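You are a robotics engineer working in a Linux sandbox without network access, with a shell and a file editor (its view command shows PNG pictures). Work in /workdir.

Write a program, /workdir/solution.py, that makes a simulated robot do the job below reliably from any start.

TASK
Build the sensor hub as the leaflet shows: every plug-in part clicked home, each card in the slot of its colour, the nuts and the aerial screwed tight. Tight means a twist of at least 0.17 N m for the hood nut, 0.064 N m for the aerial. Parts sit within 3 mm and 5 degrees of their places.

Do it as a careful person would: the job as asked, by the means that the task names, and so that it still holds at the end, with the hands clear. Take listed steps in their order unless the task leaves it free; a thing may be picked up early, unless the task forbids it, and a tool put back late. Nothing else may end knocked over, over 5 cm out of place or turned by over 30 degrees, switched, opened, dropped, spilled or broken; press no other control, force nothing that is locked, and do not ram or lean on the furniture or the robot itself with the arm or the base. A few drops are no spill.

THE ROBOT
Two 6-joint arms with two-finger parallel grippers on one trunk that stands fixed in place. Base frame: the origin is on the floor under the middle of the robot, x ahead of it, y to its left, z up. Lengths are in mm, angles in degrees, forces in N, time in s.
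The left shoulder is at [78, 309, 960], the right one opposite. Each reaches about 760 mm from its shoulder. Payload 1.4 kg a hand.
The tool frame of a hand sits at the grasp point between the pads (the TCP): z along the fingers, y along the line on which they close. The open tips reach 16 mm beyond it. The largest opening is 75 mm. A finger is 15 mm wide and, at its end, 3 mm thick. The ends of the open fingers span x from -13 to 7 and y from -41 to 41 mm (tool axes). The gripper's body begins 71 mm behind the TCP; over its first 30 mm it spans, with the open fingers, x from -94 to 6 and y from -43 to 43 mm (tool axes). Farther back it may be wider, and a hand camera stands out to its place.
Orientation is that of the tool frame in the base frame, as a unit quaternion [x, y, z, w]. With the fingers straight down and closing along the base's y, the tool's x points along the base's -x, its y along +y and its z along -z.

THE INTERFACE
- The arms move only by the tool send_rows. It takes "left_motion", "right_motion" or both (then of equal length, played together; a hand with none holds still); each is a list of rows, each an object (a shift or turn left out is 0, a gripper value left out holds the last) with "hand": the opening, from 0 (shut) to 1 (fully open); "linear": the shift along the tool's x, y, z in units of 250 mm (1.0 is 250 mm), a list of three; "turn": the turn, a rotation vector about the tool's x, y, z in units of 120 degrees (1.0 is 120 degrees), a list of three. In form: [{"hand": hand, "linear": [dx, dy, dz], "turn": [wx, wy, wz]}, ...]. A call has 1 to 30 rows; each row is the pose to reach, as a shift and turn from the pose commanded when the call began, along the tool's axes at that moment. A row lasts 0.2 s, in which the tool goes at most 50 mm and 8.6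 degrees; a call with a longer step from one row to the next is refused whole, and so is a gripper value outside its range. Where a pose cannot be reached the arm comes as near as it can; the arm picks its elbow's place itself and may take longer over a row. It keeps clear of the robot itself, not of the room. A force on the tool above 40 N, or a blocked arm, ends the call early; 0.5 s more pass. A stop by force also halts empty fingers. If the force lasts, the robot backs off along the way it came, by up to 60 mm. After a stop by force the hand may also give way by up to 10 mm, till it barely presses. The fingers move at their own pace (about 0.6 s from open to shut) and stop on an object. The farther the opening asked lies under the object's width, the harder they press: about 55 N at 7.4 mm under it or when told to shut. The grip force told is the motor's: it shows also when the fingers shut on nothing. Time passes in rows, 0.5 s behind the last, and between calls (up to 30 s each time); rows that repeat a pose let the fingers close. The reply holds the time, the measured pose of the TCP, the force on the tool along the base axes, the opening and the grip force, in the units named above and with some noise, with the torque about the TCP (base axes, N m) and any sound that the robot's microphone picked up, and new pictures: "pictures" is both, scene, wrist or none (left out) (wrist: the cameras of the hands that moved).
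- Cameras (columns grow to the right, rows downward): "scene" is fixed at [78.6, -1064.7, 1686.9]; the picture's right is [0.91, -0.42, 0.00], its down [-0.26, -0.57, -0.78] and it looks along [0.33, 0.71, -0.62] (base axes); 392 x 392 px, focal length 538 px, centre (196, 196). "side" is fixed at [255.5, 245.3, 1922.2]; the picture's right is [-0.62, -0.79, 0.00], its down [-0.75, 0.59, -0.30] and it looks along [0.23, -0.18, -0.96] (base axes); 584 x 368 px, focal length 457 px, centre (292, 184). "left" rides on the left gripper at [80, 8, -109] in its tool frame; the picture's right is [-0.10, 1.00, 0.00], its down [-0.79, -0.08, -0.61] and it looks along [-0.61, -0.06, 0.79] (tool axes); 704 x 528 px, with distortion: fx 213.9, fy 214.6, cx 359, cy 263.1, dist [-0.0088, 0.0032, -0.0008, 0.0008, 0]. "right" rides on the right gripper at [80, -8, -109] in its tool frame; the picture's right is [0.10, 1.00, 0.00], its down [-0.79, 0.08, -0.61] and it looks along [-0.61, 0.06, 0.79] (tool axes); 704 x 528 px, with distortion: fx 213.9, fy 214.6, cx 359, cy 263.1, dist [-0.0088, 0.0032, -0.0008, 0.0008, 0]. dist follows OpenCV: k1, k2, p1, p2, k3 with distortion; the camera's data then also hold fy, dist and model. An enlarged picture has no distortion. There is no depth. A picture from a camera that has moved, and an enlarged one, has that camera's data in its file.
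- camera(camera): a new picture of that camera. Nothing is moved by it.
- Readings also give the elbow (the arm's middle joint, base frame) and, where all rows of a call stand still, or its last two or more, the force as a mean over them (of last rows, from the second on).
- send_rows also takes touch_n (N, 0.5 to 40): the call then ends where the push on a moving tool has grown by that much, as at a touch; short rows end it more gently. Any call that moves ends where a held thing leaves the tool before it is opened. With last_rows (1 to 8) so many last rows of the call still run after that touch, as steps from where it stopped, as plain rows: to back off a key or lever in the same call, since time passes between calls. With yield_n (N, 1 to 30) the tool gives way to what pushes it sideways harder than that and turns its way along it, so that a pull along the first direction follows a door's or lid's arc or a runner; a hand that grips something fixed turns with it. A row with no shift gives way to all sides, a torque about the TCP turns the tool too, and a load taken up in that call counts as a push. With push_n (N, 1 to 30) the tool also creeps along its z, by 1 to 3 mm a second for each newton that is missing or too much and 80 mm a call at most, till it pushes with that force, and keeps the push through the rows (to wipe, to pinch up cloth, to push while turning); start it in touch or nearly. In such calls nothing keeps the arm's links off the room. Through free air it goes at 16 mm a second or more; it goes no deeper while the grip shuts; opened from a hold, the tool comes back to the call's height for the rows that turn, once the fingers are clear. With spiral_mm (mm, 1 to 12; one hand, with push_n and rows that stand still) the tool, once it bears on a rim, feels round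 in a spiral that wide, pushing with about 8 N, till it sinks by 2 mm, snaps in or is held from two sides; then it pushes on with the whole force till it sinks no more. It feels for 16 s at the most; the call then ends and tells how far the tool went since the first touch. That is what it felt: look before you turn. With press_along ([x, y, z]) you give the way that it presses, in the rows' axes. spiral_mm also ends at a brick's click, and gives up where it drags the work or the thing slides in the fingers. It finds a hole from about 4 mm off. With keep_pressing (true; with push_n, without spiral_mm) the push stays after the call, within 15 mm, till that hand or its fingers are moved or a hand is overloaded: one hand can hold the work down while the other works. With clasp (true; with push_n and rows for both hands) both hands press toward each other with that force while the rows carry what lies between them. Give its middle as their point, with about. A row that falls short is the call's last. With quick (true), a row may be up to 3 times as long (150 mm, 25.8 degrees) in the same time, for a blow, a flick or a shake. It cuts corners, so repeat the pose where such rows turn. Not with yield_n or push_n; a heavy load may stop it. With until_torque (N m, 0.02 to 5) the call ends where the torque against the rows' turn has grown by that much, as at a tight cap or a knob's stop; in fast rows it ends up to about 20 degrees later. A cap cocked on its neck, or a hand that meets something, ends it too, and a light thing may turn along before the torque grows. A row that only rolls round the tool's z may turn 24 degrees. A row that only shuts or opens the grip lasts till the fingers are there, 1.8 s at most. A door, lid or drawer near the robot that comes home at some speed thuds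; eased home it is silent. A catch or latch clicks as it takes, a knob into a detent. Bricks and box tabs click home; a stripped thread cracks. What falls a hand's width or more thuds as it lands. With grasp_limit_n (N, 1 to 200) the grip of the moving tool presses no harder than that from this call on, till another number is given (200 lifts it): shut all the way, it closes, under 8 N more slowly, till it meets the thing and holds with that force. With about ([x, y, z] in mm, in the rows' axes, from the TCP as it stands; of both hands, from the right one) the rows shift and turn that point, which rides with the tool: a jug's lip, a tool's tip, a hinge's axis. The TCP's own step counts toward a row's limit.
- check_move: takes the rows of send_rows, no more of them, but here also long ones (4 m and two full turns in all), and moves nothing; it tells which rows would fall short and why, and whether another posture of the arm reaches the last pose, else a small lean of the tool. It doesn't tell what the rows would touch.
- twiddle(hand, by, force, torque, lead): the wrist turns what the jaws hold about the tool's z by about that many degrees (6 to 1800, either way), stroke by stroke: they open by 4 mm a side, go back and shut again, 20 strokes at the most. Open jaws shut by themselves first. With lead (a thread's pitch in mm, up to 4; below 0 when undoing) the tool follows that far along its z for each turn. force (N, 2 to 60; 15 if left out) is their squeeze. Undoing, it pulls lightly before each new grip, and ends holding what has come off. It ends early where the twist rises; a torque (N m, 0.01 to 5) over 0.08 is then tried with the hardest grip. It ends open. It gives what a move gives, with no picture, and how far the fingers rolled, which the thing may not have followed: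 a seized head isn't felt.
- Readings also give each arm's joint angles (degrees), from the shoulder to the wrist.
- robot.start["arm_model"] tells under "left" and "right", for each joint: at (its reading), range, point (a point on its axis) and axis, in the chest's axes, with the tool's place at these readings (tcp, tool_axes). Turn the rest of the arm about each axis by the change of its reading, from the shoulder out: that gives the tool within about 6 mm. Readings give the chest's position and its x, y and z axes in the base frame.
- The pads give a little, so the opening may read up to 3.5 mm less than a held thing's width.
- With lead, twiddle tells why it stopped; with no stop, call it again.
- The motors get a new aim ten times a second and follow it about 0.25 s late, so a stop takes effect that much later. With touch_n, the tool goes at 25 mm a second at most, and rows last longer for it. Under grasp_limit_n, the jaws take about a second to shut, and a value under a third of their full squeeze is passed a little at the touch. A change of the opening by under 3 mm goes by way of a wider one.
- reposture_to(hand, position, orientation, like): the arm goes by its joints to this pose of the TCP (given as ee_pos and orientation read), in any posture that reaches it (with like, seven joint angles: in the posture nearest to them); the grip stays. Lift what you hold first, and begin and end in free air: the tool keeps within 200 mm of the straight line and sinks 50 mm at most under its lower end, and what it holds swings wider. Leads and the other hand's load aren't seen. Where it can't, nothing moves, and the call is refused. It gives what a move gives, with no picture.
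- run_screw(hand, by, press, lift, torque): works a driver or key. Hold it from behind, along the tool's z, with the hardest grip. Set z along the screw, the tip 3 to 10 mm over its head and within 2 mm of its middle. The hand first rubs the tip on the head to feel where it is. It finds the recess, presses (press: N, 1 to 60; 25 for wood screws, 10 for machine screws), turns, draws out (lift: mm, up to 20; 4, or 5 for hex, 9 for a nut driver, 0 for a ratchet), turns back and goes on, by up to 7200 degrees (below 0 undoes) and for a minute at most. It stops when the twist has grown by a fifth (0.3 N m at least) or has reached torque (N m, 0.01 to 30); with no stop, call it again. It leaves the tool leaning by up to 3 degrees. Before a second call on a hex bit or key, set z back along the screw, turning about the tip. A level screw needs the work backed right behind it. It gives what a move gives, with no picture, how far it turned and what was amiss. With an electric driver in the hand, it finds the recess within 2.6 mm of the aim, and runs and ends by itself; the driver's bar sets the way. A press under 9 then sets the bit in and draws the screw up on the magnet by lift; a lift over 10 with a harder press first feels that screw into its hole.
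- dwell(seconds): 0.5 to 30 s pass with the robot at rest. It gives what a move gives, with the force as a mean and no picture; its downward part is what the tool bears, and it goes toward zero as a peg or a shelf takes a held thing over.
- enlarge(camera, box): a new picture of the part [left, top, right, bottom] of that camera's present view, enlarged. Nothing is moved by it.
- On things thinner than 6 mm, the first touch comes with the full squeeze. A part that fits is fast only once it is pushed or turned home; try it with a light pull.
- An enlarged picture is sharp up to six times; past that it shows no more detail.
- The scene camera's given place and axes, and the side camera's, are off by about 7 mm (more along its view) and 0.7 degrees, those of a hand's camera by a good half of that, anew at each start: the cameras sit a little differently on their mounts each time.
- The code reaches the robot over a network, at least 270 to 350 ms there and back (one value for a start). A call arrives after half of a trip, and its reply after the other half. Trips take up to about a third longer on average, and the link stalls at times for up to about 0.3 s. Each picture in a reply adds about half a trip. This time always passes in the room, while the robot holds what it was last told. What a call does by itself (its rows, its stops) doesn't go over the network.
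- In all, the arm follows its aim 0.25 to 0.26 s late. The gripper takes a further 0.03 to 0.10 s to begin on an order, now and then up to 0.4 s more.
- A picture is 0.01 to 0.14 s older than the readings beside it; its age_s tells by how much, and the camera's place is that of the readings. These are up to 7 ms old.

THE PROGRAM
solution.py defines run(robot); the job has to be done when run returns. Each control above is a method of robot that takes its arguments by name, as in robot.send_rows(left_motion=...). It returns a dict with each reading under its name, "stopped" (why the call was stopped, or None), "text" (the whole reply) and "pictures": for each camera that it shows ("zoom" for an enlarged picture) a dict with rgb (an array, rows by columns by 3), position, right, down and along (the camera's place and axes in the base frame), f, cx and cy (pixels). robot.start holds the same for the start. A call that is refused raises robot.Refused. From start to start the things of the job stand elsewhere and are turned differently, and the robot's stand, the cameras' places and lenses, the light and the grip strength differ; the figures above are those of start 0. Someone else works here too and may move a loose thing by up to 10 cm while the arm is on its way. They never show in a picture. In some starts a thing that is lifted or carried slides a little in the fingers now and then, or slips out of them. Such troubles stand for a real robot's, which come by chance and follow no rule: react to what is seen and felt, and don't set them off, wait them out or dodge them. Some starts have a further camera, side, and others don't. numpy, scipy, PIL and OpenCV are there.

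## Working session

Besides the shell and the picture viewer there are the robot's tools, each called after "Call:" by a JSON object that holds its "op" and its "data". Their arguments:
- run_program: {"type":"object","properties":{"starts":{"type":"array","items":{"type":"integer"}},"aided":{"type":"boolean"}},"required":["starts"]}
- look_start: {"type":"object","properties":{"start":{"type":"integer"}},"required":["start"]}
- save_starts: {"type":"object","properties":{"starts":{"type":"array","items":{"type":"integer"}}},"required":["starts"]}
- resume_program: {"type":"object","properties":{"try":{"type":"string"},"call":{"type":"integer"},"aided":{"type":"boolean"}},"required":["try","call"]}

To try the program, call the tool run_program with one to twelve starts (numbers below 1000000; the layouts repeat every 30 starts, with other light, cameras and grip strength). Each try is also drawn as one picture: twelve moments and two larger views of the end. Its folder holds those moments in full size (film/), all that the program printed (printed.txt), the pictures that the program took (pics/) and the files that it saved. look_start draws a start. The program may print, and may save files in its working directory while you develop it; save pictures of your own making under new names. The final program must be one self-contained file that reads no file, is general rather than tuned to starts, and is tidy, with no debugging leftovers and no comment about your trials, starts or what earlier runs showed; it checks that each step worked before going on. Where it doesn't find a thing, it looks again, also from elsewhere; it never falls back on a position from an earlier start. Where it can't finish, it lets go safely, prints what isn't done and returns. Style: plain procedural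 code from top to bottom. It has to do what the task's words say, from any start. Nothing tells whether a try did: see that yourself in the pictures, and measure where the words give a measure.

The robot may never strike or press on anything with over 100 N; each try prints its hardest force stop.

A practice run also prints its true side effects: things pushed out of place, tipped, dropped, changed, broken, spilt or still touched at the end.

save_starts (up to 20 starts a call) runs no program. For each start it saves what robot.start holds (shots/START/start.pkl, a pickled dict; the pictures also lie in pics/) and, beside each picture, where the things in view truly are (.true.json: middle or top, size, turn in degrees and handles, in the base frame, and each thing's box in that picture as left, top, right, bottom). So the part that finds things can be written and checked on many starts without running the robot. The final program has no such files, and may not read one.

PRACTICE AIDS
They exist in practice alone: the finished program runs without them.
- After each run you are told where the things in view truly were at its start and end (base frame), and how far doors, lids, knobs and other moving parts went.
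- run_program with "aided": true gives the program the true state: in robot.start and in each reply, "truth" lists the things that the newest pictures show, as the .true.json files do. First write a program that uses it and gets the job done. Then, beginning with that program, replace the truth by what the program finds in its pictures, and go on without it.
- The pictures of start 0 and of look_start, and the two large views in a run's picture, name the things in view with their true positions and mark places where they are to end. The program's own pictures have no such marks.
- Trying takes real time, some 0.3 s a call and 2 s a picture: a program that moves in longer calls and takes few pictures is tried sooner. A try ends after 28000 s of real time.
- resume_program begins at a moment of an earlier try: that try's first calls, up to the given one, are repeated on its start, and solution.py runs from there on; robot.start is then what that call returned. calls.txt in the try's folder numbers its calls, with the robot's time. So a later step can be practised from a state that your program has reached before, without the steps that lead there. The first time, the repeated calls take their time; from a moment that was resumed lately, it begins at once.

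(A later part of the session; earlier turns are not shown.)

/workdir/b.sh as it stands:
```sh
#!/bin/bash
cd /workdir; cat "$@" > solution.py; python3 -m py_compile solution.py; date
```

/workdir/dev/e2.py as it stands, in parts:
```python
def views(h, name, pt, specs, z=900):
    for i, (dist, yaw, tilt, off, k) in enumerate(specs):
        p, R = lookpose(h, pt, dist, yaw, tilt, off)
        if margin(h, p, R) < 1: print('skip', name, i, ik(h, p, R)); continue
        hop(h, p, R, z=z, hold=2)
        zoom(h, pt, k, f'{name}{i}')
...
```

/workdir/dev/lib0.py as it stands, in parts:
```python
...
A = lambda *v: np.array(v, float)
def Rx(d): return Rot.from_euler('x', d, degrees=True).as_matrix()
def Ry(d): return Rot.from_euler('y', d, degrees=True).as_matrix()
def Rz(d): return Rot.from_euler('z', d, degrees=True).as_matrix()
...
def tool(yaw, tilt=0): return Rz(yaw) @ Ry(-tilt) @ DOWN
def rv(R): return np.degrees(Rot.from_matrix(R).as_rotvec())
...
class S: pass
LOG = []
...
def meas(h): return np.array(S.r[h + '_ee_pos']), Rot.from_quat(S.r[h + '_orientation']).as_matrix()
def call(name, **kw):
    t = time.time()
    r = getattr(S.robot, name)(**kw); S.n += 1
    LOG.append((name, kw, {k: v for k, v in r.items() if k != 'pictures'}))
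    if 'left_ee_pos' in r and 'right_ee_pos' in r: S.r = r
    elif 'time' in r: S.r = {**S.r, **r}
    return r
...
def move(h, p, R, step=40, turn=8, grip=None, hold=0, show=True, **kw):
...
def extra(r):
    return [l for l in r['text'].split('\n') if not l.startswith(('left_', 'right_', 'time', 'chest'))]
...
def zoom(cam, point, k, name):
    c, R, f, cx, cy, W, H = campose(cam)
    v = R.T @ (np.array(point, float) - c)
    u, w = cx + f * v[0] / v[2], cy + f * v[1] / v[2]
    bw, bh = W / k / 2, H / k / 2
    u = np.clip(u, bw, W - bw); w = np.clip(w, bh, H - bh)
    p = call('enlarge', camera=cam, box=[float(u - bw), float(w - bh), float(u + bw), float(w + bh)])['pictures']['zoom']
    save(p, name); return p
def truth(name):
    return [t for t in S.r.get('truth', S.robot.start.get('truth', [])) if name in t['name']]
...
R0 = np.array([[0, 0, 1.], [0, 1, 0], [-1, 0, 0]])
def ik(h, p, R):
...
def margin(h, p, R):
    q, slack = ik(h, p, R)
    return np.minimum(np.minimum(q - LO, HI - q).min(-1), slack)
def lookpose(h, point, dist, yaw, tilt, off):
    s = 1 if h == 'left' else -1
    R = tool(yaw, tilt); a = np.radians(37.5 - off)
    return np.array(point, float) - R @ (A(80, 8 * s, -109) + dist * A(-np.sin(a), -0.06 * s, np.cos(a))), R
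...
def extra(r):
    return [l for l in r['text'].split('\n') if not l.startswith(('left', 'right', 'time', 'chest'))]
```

```bash
cd /workdir; cat > tools/off.py <<'E'
import numpy as np, cv2, pickle, sys, json, glob
from scipy.spatial.transform import Rotation as Rot
np.set_printoptions(precision=2, suppress=True, linewidth=200)
def load(name):
    d = pickle.load(open(name + '.pkl', 'rb')); d['rgb'] = cv2.imread(name + '.png' if glob.glob(name+'.png') else name+'.jpg')[..., ::-1].copy(); return d
def Kof(d): return np.array([[d['f'], 0, d['cx']], [0, d.get('fy', d['f']), d['cy']], [0, 0, 1.]])
def pnp(d, P, U):
    ok, r, t = cv2.solvePnP(np.array(P, float), np.array(U, float), Kof(d), None, flags=cv2.SOLVEPNP_SQPNP)
    r, t = cv2.solvePnPRefineLM(np.array(P, float), np.array(U, float), Kof(d), None, r, t)
    R = cv2.Rodrigues(r)[0]; t = t.ravel()
    q = (np.array(P) @ R.T + t) @ Kof(d).T
    print('pnp res', np.abs(q[:, :2] / q[:, 2:] - U).max())
    return R, t
def rect(d, R, t, xr, yr, s, z=0, grid=10, gain=1.0):
    X, Y = np.meshgrid(np.arange(xr[0], xr[1], 1 / s), np.arange(yr[1], yr[0], -1 / s))
    q = (np.stack([X, Y, 0 * X + z], -1) @ R.T + t) @ Kof(d).T
    im = cv2.remap(d['rgb'], (q[..., 0] / q[..., 2]).astype('f4'), (q[..., 1] / q[..., 2]).astype('f4'), cv2.INTER_CUBIC)
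    im = (255 * (im / 255.) ** (1 / gain)).astype('u1')
    if grid:
        for x in range(int(np.ceil(xr[0] / grid)) * grid, int(xr[1]), grid):
            cv2.putText(im, str(x), (int((x - xr[0]) * s) - 8, 10), 0, 0.35, (255, 0, 255), 1)
            for y in range(int(np.ceil(yr[0] / grid)) * grid, int(yr[1]), grid):
                cv2.drawMarker(im, (int(round((x - xr[0]) * s)), int(round((yr[1] - y) * s))), (255, 0, 255), cv2.MARKER_CROSS, 5)
        for y in range(int(np.ceil(yr[0] / grid)) * grid, int(yr[1]), grid):
            cv2.putText(im, str(y), (0, int((yr[1] - y) * s) + 4), 0, 0.35, (255, 0, 255), 1)
    return im
def out(name, im): cv2.imwrite('/workdir/v/' + name + '.png', np.ascontiguousarray(im[..., ::-1]))
def tile(ims, cols):
    h = max(i.shape[0] for i in ims); w = max(i.shape[1] for i in ims)
    M = np.zeros(((len(ims) + cols - 1) // cols * h, cols * w, 3), 'u1')
    for k, i in enumerate(ims): M[k // cols * h:k // cols * h + i.shape[0], k % cols * w:k % cols * w + i.shape[1]] = i
    return M
E
cat > /tmp/t.py <<'E'
sys_path=__import__('sys').path.insert(0,'/workdir/tools')
from off import *
def world(d, c, yaw):
    Rc=np.stack([d['right'],d['down'],d['along']]); Ro=Rot.from_euler('z',yaw,degrees=True).as_matrix()
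    return Rc@Ro, Rc@(np.array(c)-d['position'])
R='/workdir/runs/005_start2/'
d=load(R+'sb0'); print(d['f'])
ims=[rect(load(R+f'sb{i}'),*world(load(R+f'sb{i}'),(651,427,753.6),-85),(-135,135),(-85,85),6.5,gain=1.4) for i in range(4)]
im=np.max(ims,0)
out('a',im)
d=load(R+'chassis'); a=rect(d,*world(d,(548,146,750),-73),(-165,165),(-95,95),2.7,grid=20)
d=load(R+'hood'); b=rect(d,*world(d,(731,-290,808),-45),(-165,165),(-95,95),2.7,grid=20,gain=1.4)
out('b',tile([a,b],2))
E
python3 /tmp/t.py
```

```text
2939.1
```

View /workdir/v/a.png

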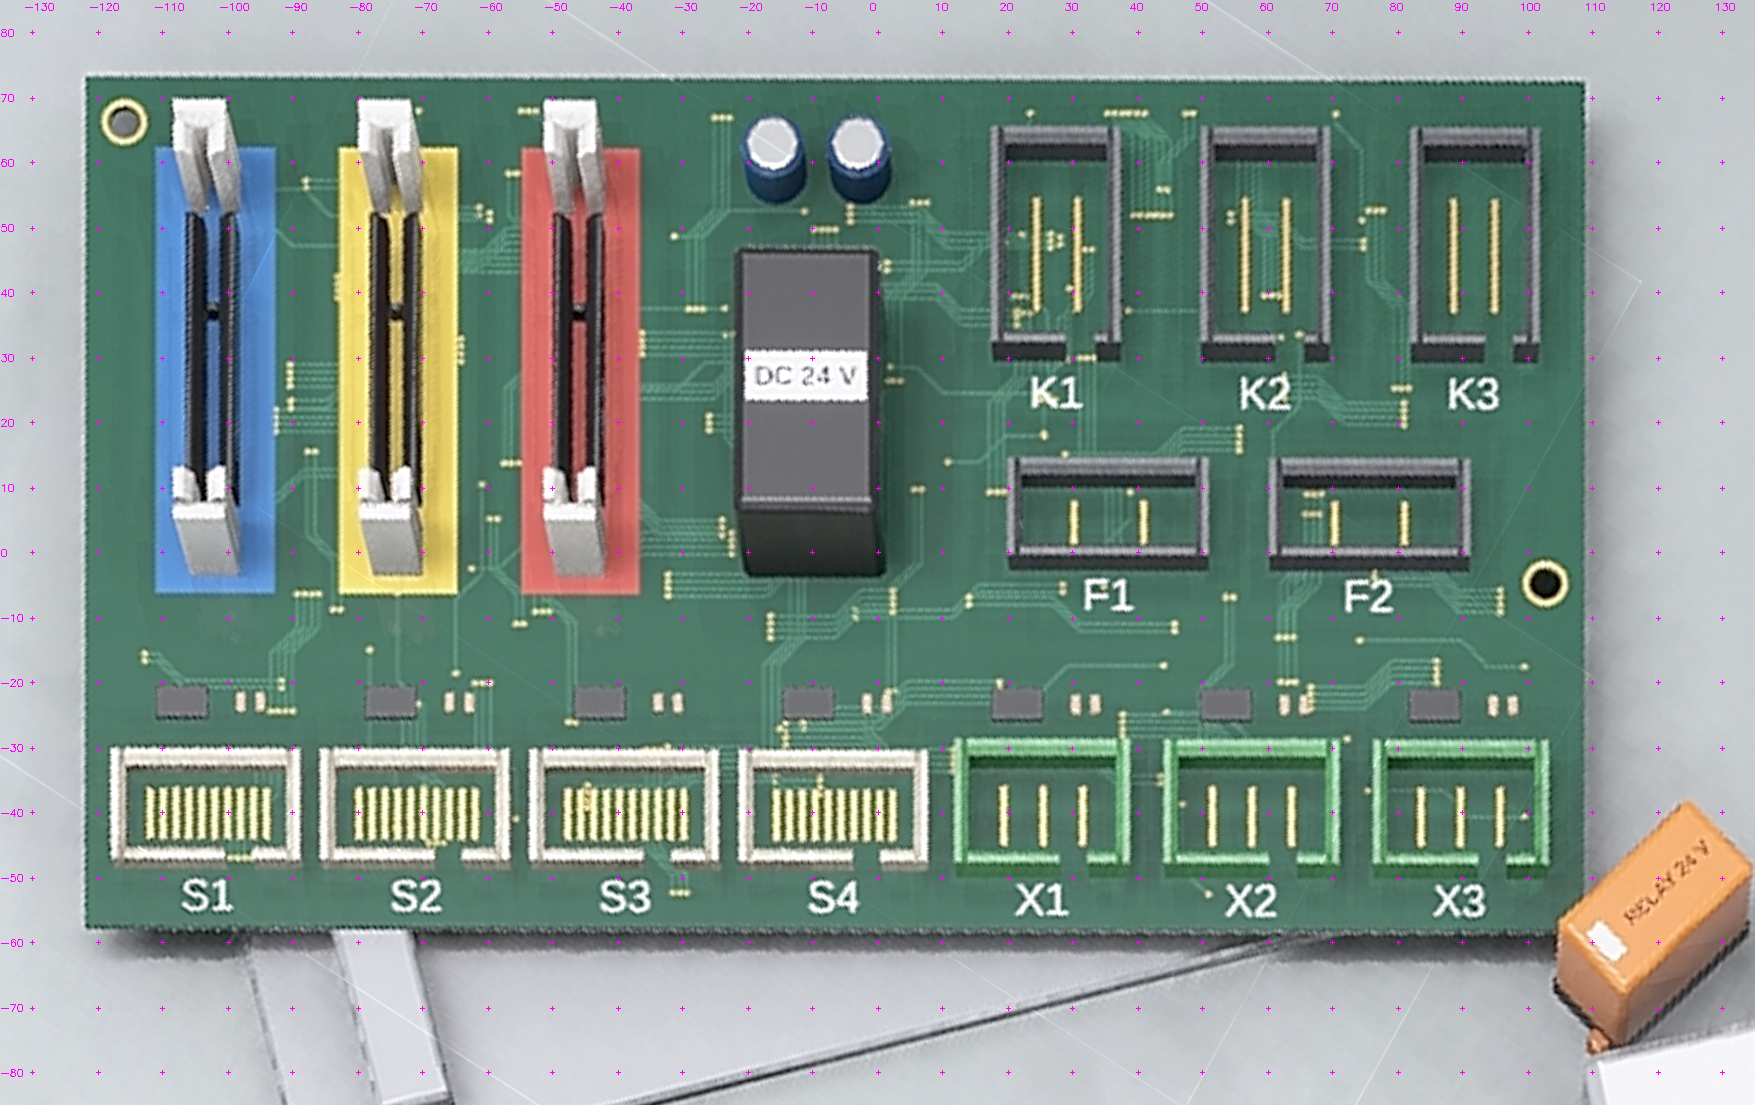

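View /workdir/v/b.png

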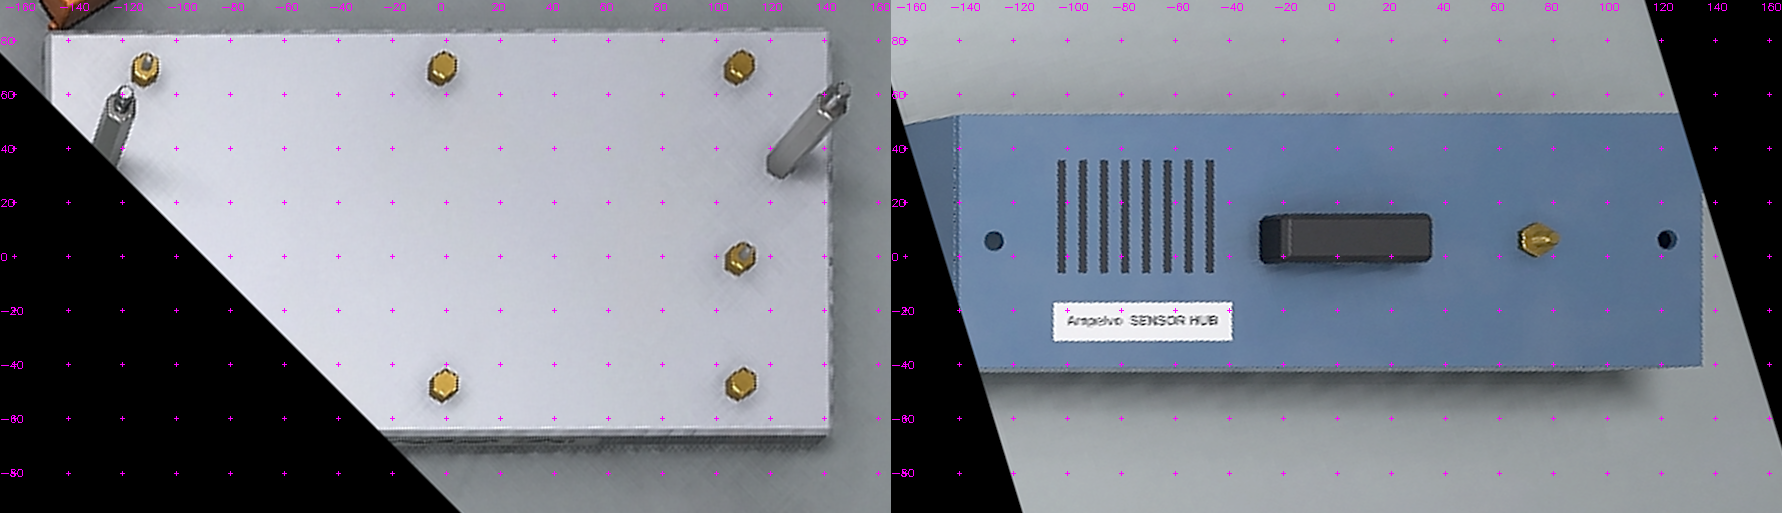

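```bash
cd /workdir; python3 - <<'E'
import sys; sys.path.insert(0,'tools')
from off import *
R='runs/004_start1/'
def c(n,x,y,w=220,h=165,k=2.6,g=1.5):
    im=load(R+n)['rgb'][y:y+h,x:x+w]; im=cv2.resize(im,None,fx=k,fy=k,interpolation=cv2.INTER_CUBIC); return (255*(im/255.)**(1/g)).astype('u1')
out('a',tile([c('bd1_1',100,50),c('bd0_1',230,190,g=2),c('bd2_1',290,235,260,195,2.2),c('bd1_1',250,40),c('post1',330,240),c('chas1',20,0)],3))
E
```

```text
(no output)
```

View /workdir/v/a.png

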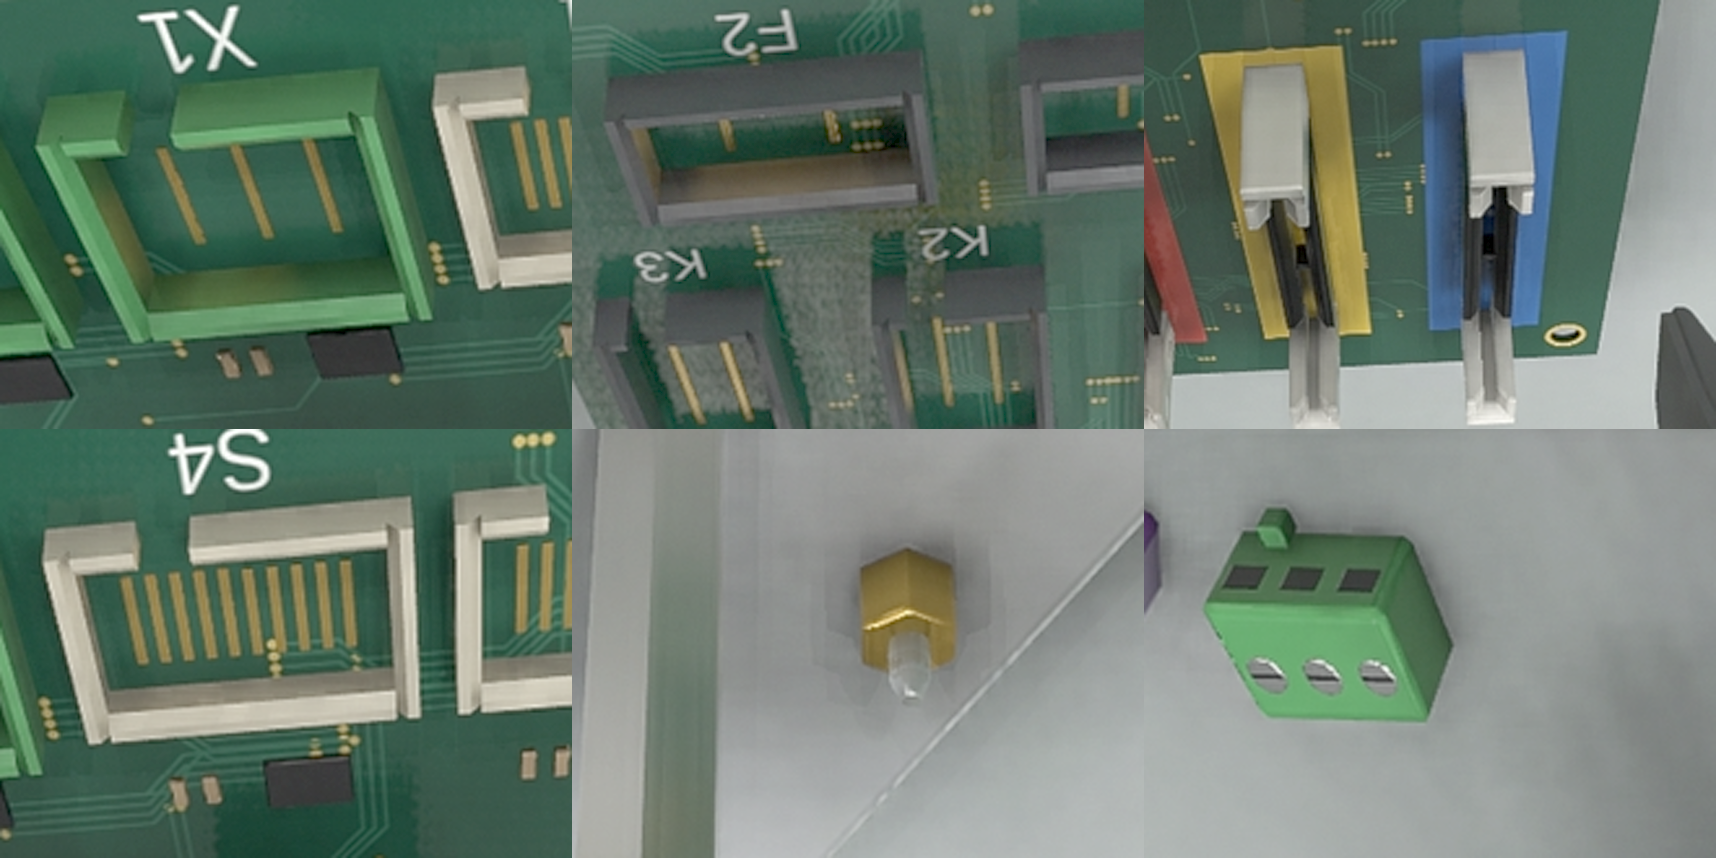

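```bash
cd /workdir; mkdir -p src; cat > src/a_geo.py <<'E'
import itertools

import cv2
import numpy as np
from scipy.optimize import least_squares
from scipy.spatial import ConvexHull
from scipy.spatial.transform import Rotation

TABLE = 740.0
HANDS = ('left', 'right')
SIDE = {'left': 1, 'right': -1}
OTHER = {'left': 'right', 'right': 'left'}


# ---------------------------------------------------------------- poses

def vec(*values):
    return np.array(values, float)


def norm(v):
    return float(np.linalg.norm(v))


def unit(v):
    return v / np.maximum(np.linalg.norm(v, axis=-1, keepdims=True), 1e-9)


def wrap(angle, period=360):
    return (angle + period / 2) % period - period / 2


def shift(x, y, z):
    pose = np.eye(4)
    pose[:3, 3] = x, y, z
    return pose


def turn(x, y, z):
    """The pose of a rotation vector in degrees."""
    pose = np.eye(4)
    pose[:3, :3] = cv2.Rodrigues(np.radians(vec(x, y, z)))[0]
    return pose


def rotvec(pose):
    return Rotation.from_matrix(pose[..., :3, :3]).as_rotvec(degrees=True)


def twist(pose):
    return np.concatenate([pose[..., :3, 3], rotvec(pose)], -1)


def from_twist(v):
    return shift(*v[:3]) @ turn(*v[3:])


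def inv(pose):
    return np.linalg.inv(pose)


def apply(pose, points):
    return points @ pose[:3, :3].T + pose[:3, 3]


def yaw_of(pose):
    return float(np.degrees(np.arctan2(pose[1, 0] - pose[0, 1], pose[0, 0] + pose[1, 1])))


def lean_of(pose):
    return float(np.degrees(np.arccos(np.clip(pose[2, 2], -1, 1))))


def upright(x, y, z, yaw):
    return shift(x, y, z) @ turn(0, 0, yaw)


def pointing(yaw, tilt=0.0):
    """Fingers down, leaning by tilt so that they point toward the heading yaw."""
    return turn(0, 0, yaw) @ turn(0, 180 - tilt, 0)
E
cat > src/c_models.py <<'E'


# ---------------------------------------------------------------- shapes of the things

COLOURS = {
    'table': (140, 146, 144), 'pcb': (25, 85, 58), 'cream': (190, 182, 150), 'green': (55, 150, 70),
    'black': (28, 28, 30), 'white': (200, 200, 195), 'gold': (185, 145, 50), 'metal': (165, 165, 178),
    'post': (120, 122, 118), 'blue': (35, 90, 180), 'yellow': (210, 175, 35), 'red': (180, 40, 40),
    'orange': (215, 105, 30), 'purple': (115, 40, 160), 'hood': (50, 80, 120), 'brown': (90, 55, 30),
    'finger': (40, 40, 40)}
MATERIALS = list(COLOURS)
CARDS = ('blue', 'yellow', 'red')


def solid(points, material, radius=0.0):
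    """A convex body: its corners, face planes, edges with their two faces, and edge radius."""
    points = np.array(points, float)
    hull = ConvexHull(points)
    planes, face = np.unique(hull.equations.round(5) + 0.0, axis=0, return_inverse=True)
    edges = [[*(set(corners) & set(hull.simplices[j])), face[i], face[j]]
             for i, corners in enumerate(hull.simplices) for j in hull.neighbors[i] if face[i] < face[j]]
    return {'points': points, 'planes': planes, 'edges': np.array(edges), 'radius': radius,
            'material': MATERIALS.index(material)}


def box(xs, ys, zs, material, radius=0.0):
    return solid(list(itertools.product(xs, ys, zs)), material, radius)


def span(middle, size):
    return middle - size / 2, middle + size / 2


def rod(x, y, zs, width, material, sides=12, top=None, phase=0.0):
    angles = (np.arange(sides) + phase) * 2 * np.pi / sides
    return solid([(x + w / 2 * np.cos(a), y + w / 2 * np.sin(a), z)
                  for z, w in zip(zs, (width, top or width)) for a in angles], material)


def wall(xs, ys, height, material, inner):
    """A socket's wall, chamfered at the top on its inner side (an axis and a sign)."""
    points = [(x, y, z) for x in xs for y in ys for z in (0, height - 1.2, height)]
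    axis, sign = inner
    edge = (xs, ys)[axis][sign > 0]
    return solid([np.array(p) - np.eye(3)[axis] * sign * 1.2 * (p[2] == height and p[axis] == edge)
                  for p in points], material)


def socket(x, y, length, width, height, material, key=None):
    xs, ys = span(x, length), span(y, width)
    fronts = [xs] if key is None else [(xs[0], x + key - 2.1), (x + key + 2.1, xs[1])]
    return [wall((xs[0], xs[0] + 2), ys, height, material, (0, 1)),
            wall((xs[1] - 2, xs[1]), ys, height, material, (0, -1)),
            wall(xs, (ys[1] - 2, ys[1]), height, material, (1, -1))] + [
        wall(part, (ys[0], ys[0] + 2), height, material, (1, 1)) for part in fronts]
E
cat > dev/params.py <<'E'
P = dict(th=1.6, slot0=-94.5, slotp=28, sloty=20, rectw=18, rectl=68, gw=8, gy0=26, gy1=31, gh=20, sw=7, sh=6, sl=52,
         dcx=-3, dcy=8, dcw=22, dcl=38, dch=24.4, labw=18.5, labl=7.5,
         rx0=34, rxp=32, ry=38.3, rl=19.6, rw=32.6, rh=6, rk=3.8, fx0=42, fxp=40, fy=-3.1, fl=30.6, fw=14.6, fh=6,
         sx0=-96, sxp=32, sy=-47.7, sxl=28.6, sxw=16.6, sxh=4, sk=5.4, ty=-47.7, tl=26.6, tw=18.6, thh=6, tk=5,
         chx=-4, chy=-30.5, chw=8, chl=4.6, h1x=-109, h1y=59, h2x=109, h2y=-12, ring=7, capx=-3, capp=13, capy=51, capd=9, caph=10)
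def board_model(P):
    globals().update(P)
    m = [box((-115, 115), (-65, 65), (-th, 0), 'pcb'), box(span(dcx, dcw), span(dcy, dcl), (0, dch), 'black', 1.0),
         box(span(dcx, labw), span(dcy, labl), (dch, dch + .05), 'white')]
    for i, c in enumerate(CARDS):
        x = slot0 + slotp * i
        m += [box(span(x, rectw), span(sloty, rectl), (0, .05), c), box(span(x, sw), span(sloty, sl), (0, sh), 'black')]
        m += [box(span(x, gw), (sloty + s * gy0, sloty + s * gy1), (0, gh), 'white') for s in (-1, 1)]
        m += socket(rx0 + rxp * i, ry, rl, rw, rh, 'black', rk) + socket(sx0 + sxp * (4 + i), ty, tl, tw, thh, 'green', tk)
    for i in range(2): m += socket(fx0 + fxp * i, fy, fl, fw, fh, 'black')
    for i in range(4): m += socket(sx0 + sxp * i, sy, sxl, sxw, sxh, 'cream', sk)
    for i in range(7): m += [box(span(sx0 + sxp * i + chx, chw), span(chy, chl), (0, 1), 'black')]
    m += [rod(h1x, h1y, (0, .05), ring, 'gold'), rod(h2x, h2y, (0, .05), ring, 'gold')]
    return m
E
cat > src/d_vision.py <<'E'


# ---------------------------------------------------------------- fitting a shape to a picture

def features(rgb):
    """Brightness and two colour ratios, all logarithmic, so that shade and colour cast only shift them."""
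    r, g, b = np.moveaxis(np.log(np.asarray(rgb, np.float32) + 10), -1, 0)
    return np.stack([0.15 * (r + g + b), r - g, b - g], -1)


TINTS = features(list(COLOURS.values()))


def project(picture, points):
    return points[..., :2] / np.maximum(points[..., 2:], 1) * picture['f'] + (picture['cx'], picture['cy'])


def rays(picture, pixels):
    flat = (pixels - vec(picture['cx'], picture['cy'])) / picture['f']
    return np.concatenate([flat, np.ones(flat.shape[:-1] + (1,))], -1)


def sample(image, pixels):
    where = (pixels - 0.5).astype(np.float32)
    return cv2.remap(image, where[..., 0], where[..., 1], cv2.INTER_LINEAR, borderMode=cv2.BORDER_REPLICATE)


def in_frame(picture, pixels, border=3):
    height, width = picture['rgb'].shape[:2]
    return ((pixels > border) & (pixels < (width - border, height - border))).all(-1)


def cast(picture, scene, pixels):
    """Depth and material at the pixels, for a list of shapes with their poses in the camera's frame."""
    ray = rays(picture, pixels)
    depth, material = np.full(len(ray), np.inf), np.zeros(len(ray), int)
    for shape, pose in scene:
        eye = inv(pose)[:3, 3]
        local = ray @ pose[:3, :3]
        for body in shape:
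            corners = project(picture, apply(pose, body['points']))
            near = np.flatnonzero(((pixels >= corners.min(0)) & (pixels <= corners.max(0))).all(1))
            if len(near):
                rate = local[near] @ body['planes'][:, :3].T + 1e-12
                t = -(body['planes'][:, :3] @ eye + body['planes'][:, 3]) / rate
                enter = np.where(rate < 0, t, 0).max(1)
                hit = (enter < np.where(rate > 0, t, np.inf).min(1)) & (enter < depth[near])
                depth[near[hit]], material[near[hit]] = enter[hit], body['material']
    return depth, material


def outline(picture, shape, pose, others, spacing):
    """Points on the shape's visible borders between two materials, with the contrast to expect there."""
    eye = inv(pose)[:3, 3]
    found = []
    for index, body in enumerate(shape):
        a, b, first, second = body['edges'].T
        points, normals = body['points'], body['planes'][:, :3]
        facing = normals @ eye + body['planes'][:, 3] > 0
        corners = project(picture, apply(pose, points))
        counts = np.clip(np.linalg.norm(corners[a] - corners[b], axis=1) / spacing, 1, 150).astype(int)
        counts *= facing[first] != facing[second]
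        edge = np.repeat(np.arange(len(a)), counts)
        along = (np.arange(len(edge)) - np.repeat(counts.cumsum() - counts, counts) + 0.5) / counts[edge]
        run = points[b[edge]] - points[a[edge]]
        point = points[a[edge]] + along[:, None] * run
        outward = normals[first[edge]] + normals[second[edge]]
        across = unit(np.cross(point - eye, run))
        across *= np.sign((across * outward).sum(1, keepdims=True))
        found.append((point, point + body['radius'] * (across - outward), across,
                      np.stack([0 * edge + index, a[edge], b[edge], along], 1)))
    sharp, point, across, ident = map(np.concatenate, zip(*found))
    seen = apply(pose, sharp)
    pixel = project(picture, seen)
    normal = unit(project(picture, apply(pose, sharp + 0.1 * across)) - pixel)
    keep = in_frame(picture, pixel) & (seen[:, 2] > 20)
    point, seen, pixel, normal, ident, sharp = point[keep], seen[keep], pixel[keep], normal[keep], ident[keep], sharp[keep]
    depth, material = cast(picture, [(shape, pose), *others], np.concatenate([pixel - normal, pixel + normal]))
    depth, material = depth.reshape(2, -1), material.reshape(2, -1)
    own = np.array([body['material'] for body in shape])[ident[:, 0].astype(int)]
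    keep = (depth.min(0) > seen[:, 2] - 1.5 - 4 * seen[:, 2] / picture['f']) & (material[0] == own)
    keep &= (material[0] != material[1]) & (material[1] != MATERIALS.index('finger'))
    outline.ident = (ident[keep], (point - sharp)[keep])
    return point[keep], normal[keep], (TINTS[material[1]] - TINTS[material[0]])[keep]


def smoothed(picture, blur):
    if ('smooth', blur) not in picture:
        picture['smooth', blur] = features(cv2.GaussianBlur(picture['rgb'].astype(np.float32), (0, 0), blur))
    return picture['smooth', blur]


def responses(picture, pixel, normal, contrast, reach, blur):
    """How well the picture shows the expected contrast at steps along each point's normal."""
    step = max(0.5, blur / 2)
    offsets = np.arange(-np.ceil(reach / step), np.ceil(reach / step) + 1) * step
    line = pixel[:, None] + offsets[:, None] * normal[:, None]
    gap, image = (0.7 + blur) * normal[:, None], smoothed(picture, blur)
    sideways = gap[..., ::-1] * (1.5, -1.5)
    change = sum(sample(image, line + gap + k * sideways) - sample(image, line - gap + k * sideways)
                 for k in (-1, 0, 1)) / 3
    size = np.linalg.norm(contrast, axis=1)[:, None]
    along = (change * contrast[:, None]).sum(2) / size
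    agreement = np.clip(along / (np.linalg.norm(change, axis=2) + 1e-6), 0, 1)
    return offsets, along * agreement ** 2 / size


def best_shift(picture, pixel, normal, contrast, reach):
    """The shift of the whole outline in the picture at which most of it meets an edge."""
    blur = max(1.5, round(reach / 20))
    offsets, response = responses(picture, pixel, normal, contrast, reach, blur)
    steps = np.arange(-reach, reach + 1, blur)
    shifts = np.stack(np.meshgrid(steps, steps), -1).reshape(-1, 2)
    shifts = shifts[np.linalg.norm(shifts, axis=1) <= reach]
    column = np.rint((normal @ shifts.T - offsets[0]) / (offsets[1] - offsets[0])).astype(int)
    votes = np.minimum(np.take_along_axis(response, np.clip(column, 0, len(offsets) - 1), 1), 0.4).mean(0)
    return shifts[np.argmax(votes * (1 - 0.15 * (shifts ** 2).sum(1) / reach ** 2))]


def fit(picture, shape, guess, slack, others=(), reach=12, search=0):
    """Fits a shape's pose (camera frame) to a picture. slack: how far each of its six coordinates may be off.

    Gives the pose, the share of the outline that was found, and the information matrix of the measurement."""
    pose, share, information = guess, 0.0, np.zeros((6, 6))
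    prior = np.diag(1 / np.square(np.array(slack, float)))
    stages = [r for r in (24, 12, 6) if r <= reach] + [3, 2]
    for stage, width in enumerate([0] * (search > 0) + stages):
        point, normal, contrast = outline(picture, shape, pose, others, 4 if 0 < width < 6 else 7)
        if len(point) < 12:
            return pose, 0.0, information
        pixel = project(picture, apply(pose, point))
        if width == 0:
            offsets = (normal @ best_shift(picture, pixel, normal, contrast, search))[:, None]
            strength, width = np.ones_like(offsets), 24
        else:
            steps, response = responses(picture, pixel, normal, contrast, width + 1.5, max(0.7, width / 8))
            left, middle, right = response[:, :-2], response[:, 1:-1], response[:, 2:]
            peak = (middle > left) & (middle >= right) & (middle > 0.07) & (middle > 0.25 * response.max(1)[:, None])
            offsets = steps[1:-1] + (steps[1] - steps[0]) * np.clip(
                (right - left) / (2 * (2 * middle - left - right) + 1e-9), -1, 1)
            strength = peak * np.minimum(middle, 0.4) / 0.4
        rate = np.stack([((project(picture, apply(pose @ from_twist(0.01 * e), point)) - pixel) * normal).sum(1)
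                         for e in np.eye(6)], 1) * 100
        change, before = np.zeros(6), twist(inv(guess) @ pose)
        for sigma in width * vec(1, 0.7, 0.5, 0.4, 0.3, 0.3):
            weight = strength * np.exp(-0.5 * ((offsets - (rate @ change)[:, None]) / sigma) ** 2)
            total = weight.sum(1)
            wanted = (weight * offsets).sum(1) / (total + 1e-9)
            trust = total / (total + 0.1) / max(1, len(point) / 40) / max(0.5, width / 4) ** 2
            information = (rate.T * trust) @ rate
            change = np.linalg.solve(information + prior, (rate.T * trust) @ wanted - prior @ before)
        pose = pose @ from_twist(change)
        share = float(((strength > 0) & (np.abs(offsets - (rate @ change)[:, None]) < 1.5)).any(1).mean())
        fit.last = (point, normal, pixel + wanted[:, None] * normal, total / (total + 0.1), outline.ident)
    return pose, share, information
E
cat >> tools/off.py <<'E'
def src(*names):
    return '\n'.join(open('/workdir/' + n).read() for n in names)
def overlay(G, d, shape, pose, others=(), gain=1.4, k=1):
    im = (255 * (d['rgb'] / 255.) ** (1 / gain)).astype('u1')
    im = cv2.resize(im, None, fx=k, fy=k, interpolation=cv2.INTER_CUBIC) if k != 1 else im.copy()
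    p, n, c = G['outline'](d, shape, pose, others, 4)
    for u in G['project'](d, G['apply'](pose, p)) * k:
        cv2.circle(im, (int(u[0]), int(u[1])), 0 if k == 1 else 1, (255, 0, 255), -1)
    return im
def campose(d):
    T = np.eye(4); M = np.stack([d['right'], d['down'], d['along']], 1); T[:3, :3] = Rot.from_matrix(M).as_matrix(); T[:3, 3] = d['position']; return T
def calibrate(G, make, P, views, free, rounds=3, slack=(20, 20, 20, 5, 5, 5), others=None, hold=None):
    """views: list of [pic, pose]; refines P[free]"""
    for it in range(rounds):
        m = make(P); data = []
        for i, v in enumerate(views):
            v[1], sh, _ = G['fit'](v[0], m, v[1], hold or slack, others(v[0]) if others else (), reach=12 if it == 0 else 6)
            data.append(G['fit'].last)
            if it == rounds - 1: print('share %.2f' % sh, end=' ')
        def pts(m, idt):
            ident, off = idt
            return np.array([m[int(i)]['points'][int(a)] * (1 - u) + m[int(i)]['points'][int(b)] * u for i, a, b, u in ident]) + off
        def res(m, poses): return [((G['project'](v[0], G['apply'](T, pts(m, dd[4]))) - dd[2]) * dd[1]).sum(1) for v, T, dd in zip(views, poses, data)]
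        poses = [v[1] for v in views]; r0 = np.concatenate(res(m, poses)); w = np.concatenate([dd[3] for dd in data])
        J = [(np.concatenate(res(make({**P, k: P[k] + .01}), poses)) - r0) / .01 for k in free]
        base = [pts(m, dd[4]) for dd in data]; ofs = np.cumsum([0] + [len(b) for b in base])
        for i, (v, dd) in enumerate(zip(views, data)):
            for e in np.eye(6):
                col = np.zeros(len(r0)); col[ofs[i]:ofs[i + 1]] = (((G['project'](v[0], G['apply'](v[1] @ G['from_twist'](.01 * e), base[i])) - dd[2]) * dd[1]).sum(1) - r0[ofs[i]:ofs[i + 1]]) / .01; J.append(col)
        J = np.array(J).T; pri = np.r_[np.ones(len(free)) * .5, np.tile(1 / np.square(hold or slack), len(views))]
        H = (J.T * w) @ J + np.diag(pri); x = -np.linalg.solve(H, (J.T * w) @ r0)
        for k, dx in zip(free, x): P[k] += dx
        for i, v in enumerate(views): v[1] = v[1] @ G['from_twist'](x[len(free) + 6 * i:][:6])
    sd = np.sqrt(np.diag(np.linalg.inv(H)))
    print(); print(', '.join(f'{k}={P[k]:.2f}' + ('?' if s > .25 else '') for k, s in zip(free, sd)))
E
cat > /tmp/t.py <<'E'
import sys,time; sys.path.insert(0,'/workdir/tools')
from off import *
exec(src('src/a_geo.py','src/c_models.py','src/d_vision.py','dev/params.py')); G=globals()
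m=board_model(P); views=[]
for R,names,T in [('/workdir/runs/004_start1/',['bd0_1','bd1_1','bd2_1','board1','board2'],upright(559,392,753.6,-99)),('/workdir/runs/005_start2/',['sb0','sb1','sb2','sb3'],upright(651,427,753.6,-85))]:
  for n in names:
    d=load(R+n); g=inv(campose(d))@T; t=time.time()
    pose,sh,inf=fit(d,m,g,(20,20,10,3,3,5),reach=24,search=60)
    print(n,sh,twist(inv(g)@pose),time.time()-t); views.append([d,pose])
calibrate(G,board_model,P,views,[k for k in P if k not in('th','sxp') and not k.startswith('cap')],rounds=4)
m=board_model(P)
out('a',tile([overlay(G,v[0],m,v[1]) for v in views[:4]],2))
E
python3 /tmp/t.py
```

```text
bd0_1 0.7374727668845316 [ 2.48  4.73 11.65  3.72  1.38  0.14] 1.0441830158233643
bd1_1 0.29664889565879665 [ 9.42  2.83 10.65  3.16  0.49 -1.05] 1.1075520515441895
bd2_1 0.7262357414448669 [-5.88  2.13  7.84  3.25  2.24 -0.08] 0.8239316940307617
board1 0.8574739281575898 [-2.16 13.82 12.43  3.44  1.33  0.  ] 0.9377737045288086
board2 0.8007726269315674 [-8.33  6.21  9.08  2.89  1.53 -0.02] 0.8627109527587891
sb0 0.903405572755418 [-6.24  4.22  7.02 -0.41 -0.15  0.01] 0.8372654914855957
sb1 0.8843797856049005 [-6.35  4.86  5.75 -0.62  0.07  0.05] 0.6779630184173584
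sb2 0.8569472963723477 [-6.35  4.91  5.79  0.   -0.36 -0.02] 0.8707587718963623
sb3 0.8980418636056718 [-6.35  4.65  6.01 -0.53 -0.18  0.02] 0.7212169170379639
share 0.86 share 0.34 share 0.92 share 0.92 share 0.94 share 0.96 share 0.95 share 0.93 share 0.95 
slot0=-95.21, slotp=28.07, sloty=20.13, rectw=18.89, rectl=69.57, gw=7.95, gy0=24.88, gy1=31.73, gh=19.86, sw=6.17, sh=7.61, sl=49.76?, dcx=-2.75, dcy=7.82, dcw=21.88, dcl=38.85, dch=24.36, labw=18.42, labl=7.47, rx0=34.01, rxp=32.14, ry=38.29, rl=19.61, rw=32.76, rh=6.87, rk=3.80, fx0=42.06, fxp=40.08, fy=-3.01, fl=30.55, fw=14.60, fh=5.94, sx0=-96.11, sy=-48.45, sxl=28.96, sxw=16.83, sxh=4.39, sk=5.02, ty=-48.08, tl=26.89, tw=18.77, thh=6.08, tk=4.85, chx=-3.91, chy=-31.33, chw=7.73, chl=4.31, h1x=-109.28, h1y=58.41, h2x=109.16, h2y=-12.27, ring=8.11
```

View /workdir/v/a.png

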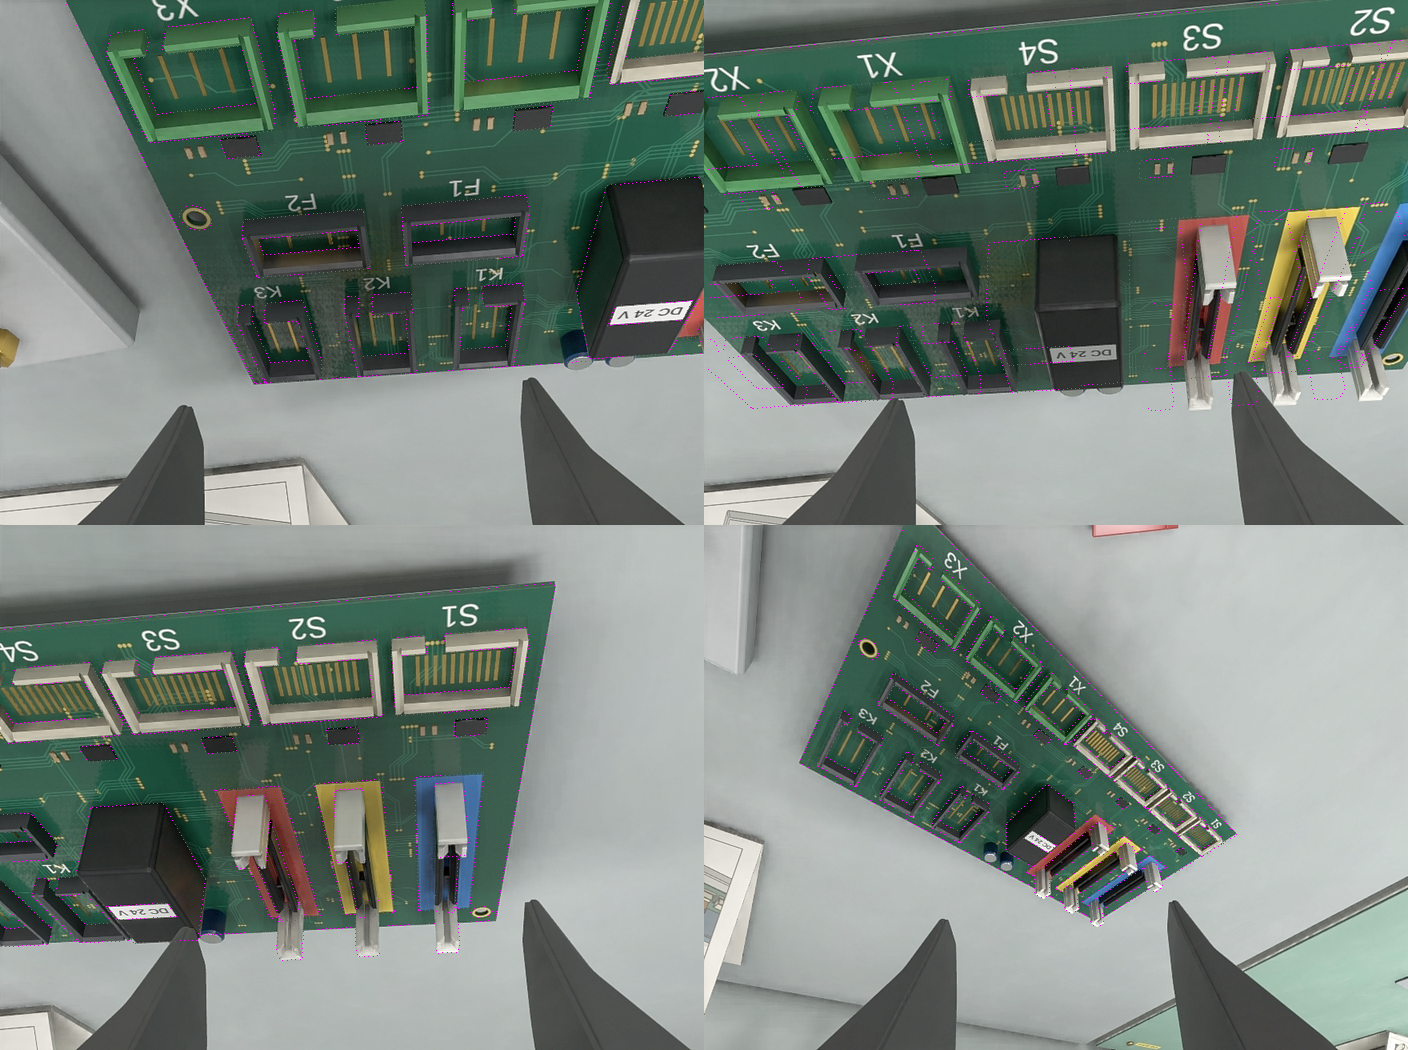

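```bash
cd /workdir; python3 - <<'E'
import re
s=open('src/d_vision.py').read()
s=s.replace("features(cv2.GaussianBlur(picture['rgb'].astype(np.float32), (0, 0), blur))","cv2.GaussianBlur(features(picture['rgb']), (0, 0), blur)")
open('src/d_vision.py','w').write(s)
E
cat >> dev/lib0.py <<'E'
def fk(h, q):
    s = 1 if h == 'left' else -1
    B = Rz(-s * q[0]); pit = q[1] + q[2] - 90 + q[3]
    w = A(60, 300 * s, 960) + B @ (A(20, 0, 0) + Ry(q[1]) @ A(0, 0, 264) + Ry(q[1] + q[2] - 90) @ A(245, 0, 60) + Ry(pit) @ A(74, 0, 0))
    R = B @ Ry(pit) @ Rz(s * (q[4] - 90)) @ Rx(-s * q[5]) @ R0
    return w + 166.3 * R[:, 2] + 44 * R[:, 0], R
def jmove(h, p, R, hold=2, grip=None):
    p0, Rc = S.cmd[h]; q0 = ik(h, p0, Rc)[0]; q1 = ik(h, p, R)[0]
    for n in range(1, 200):
        W = [fk(h, q0 + (q1 - q0) * k / n) for k in range(n + 1)]
        if all(np.linalg.norm(a[0] - b[0]) < 45 and np.linalg.norm(rv(a[1].T @ b[1])) < 8 for a, b in zip(W, W[1:])): break
    W = W[1:] + [W[-1]] * hold
    while W:
        part, W = W[:30], W[30:]; p0, Rc = S.cmd[h]
        rows = [{'linear': (Rc.T @ (a - p0) / 250).tolist(), 'turn': (rv(Rc.T @ b) / 120).tolist(), **({} if grip is None else {'hand': grip / 75})} for a, b in part]
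        r = call('send_rows', **{h + '_motion': rows}); S.cmd[h] = part[-1]
    pm, Rm = meas(h)
    print(S.n, h, 'cmd', p, 'err', pm - p, rv(Rm @ R.T), 'F', r[h + '_contact_force'], 'stop', r['stopped'], 't', r['time'], extra(r))
def save(pic, name):
    cv2.imwrite(name + '.jpg', pic['rgb'][..., ::-1], [cv2.IMWRITE_JPEG_QUALITY, 97, cv2.IMWRITE_JPEG_SAMPLING_FACTOR, cv2.IMWRITE_JPEG_SAMPLING_FACTOR_444])
    pickle.dump({**{k: v for k, v in pic.items() if k != 'rgb'}, 'cmd': dict(S.cmd), 'truth': LOG[-1][2].get('truth'), 'r': {k: v for k, v in S.r.items() if k not in ('pictures', 'text', 'truth')}}, open(name + '.pkl', 'wb'))
E
cat > dev/e4.py <<'E'
def main(robot):
    rng = np.random.default_rng(int(robot.start['left_ee_pos'][0]))
    print('T0', time.time())
    ch = A(*truth('chassis')[0]['centre']); bd = A(*truth('board')[0]['centre']); hd = A(*truth('hood')[0]['centre'])
    print(robot.check_move(left_motion=[{'linear': [0, 0, 0.1]}, {'linear': [-3, 0, 0.1]}])['text'])
    for h, s in (('left', 1), ('right', -1)): jmove(h, A(280, 480 * s, 980), tool(0, 10))
    for h, s in (('left', 1), ('right', -1)):
        jmove(h, A(430, 300 * s, 900), tool(0, 0))
        for g in (75, 40, 15, 0):
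            move(h, *S.cmd[h], grip=g, hold=4, show=False); zoom(h, meas(h)[0], 3, f'fin_{h}{g}')
        move(h, *S.cmd[h], grip=75, hold=3, show=False)
        n = 0
        while n < 22:
            pt = ch + A(rng.uniform(-30, 30), rng.uniform(-60, 60), -36) if n < 16 else (bd if s > 0 else hd)
            p, R = lookpose(h, pt, rng.uniform(220, 400), rng.uniform(-130, 130), rng.uniform(-15, 50), rng.uniform(5, 30))
            R = R @ Rx(rng.normal() * 6)
            cam = p + R @ A(80, 0, -109)
            if margin(h, p, R) < 4 or p[2] < 885 or cam[2] < 885 or p[0] > 640 or cam[0] < 230: continue
            jmove(h, p, R)
            zoom(h, pt, 1.7, f'cal_{h}{n:02d}'); n += 1
        jmove(h, A(280, 480 * s, 980), tool(0, 10))
    print('T1', time.time())
E
./b.sh dev/lib0.py dev/e4.py
```

```text
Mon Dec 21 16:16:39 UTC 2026
```

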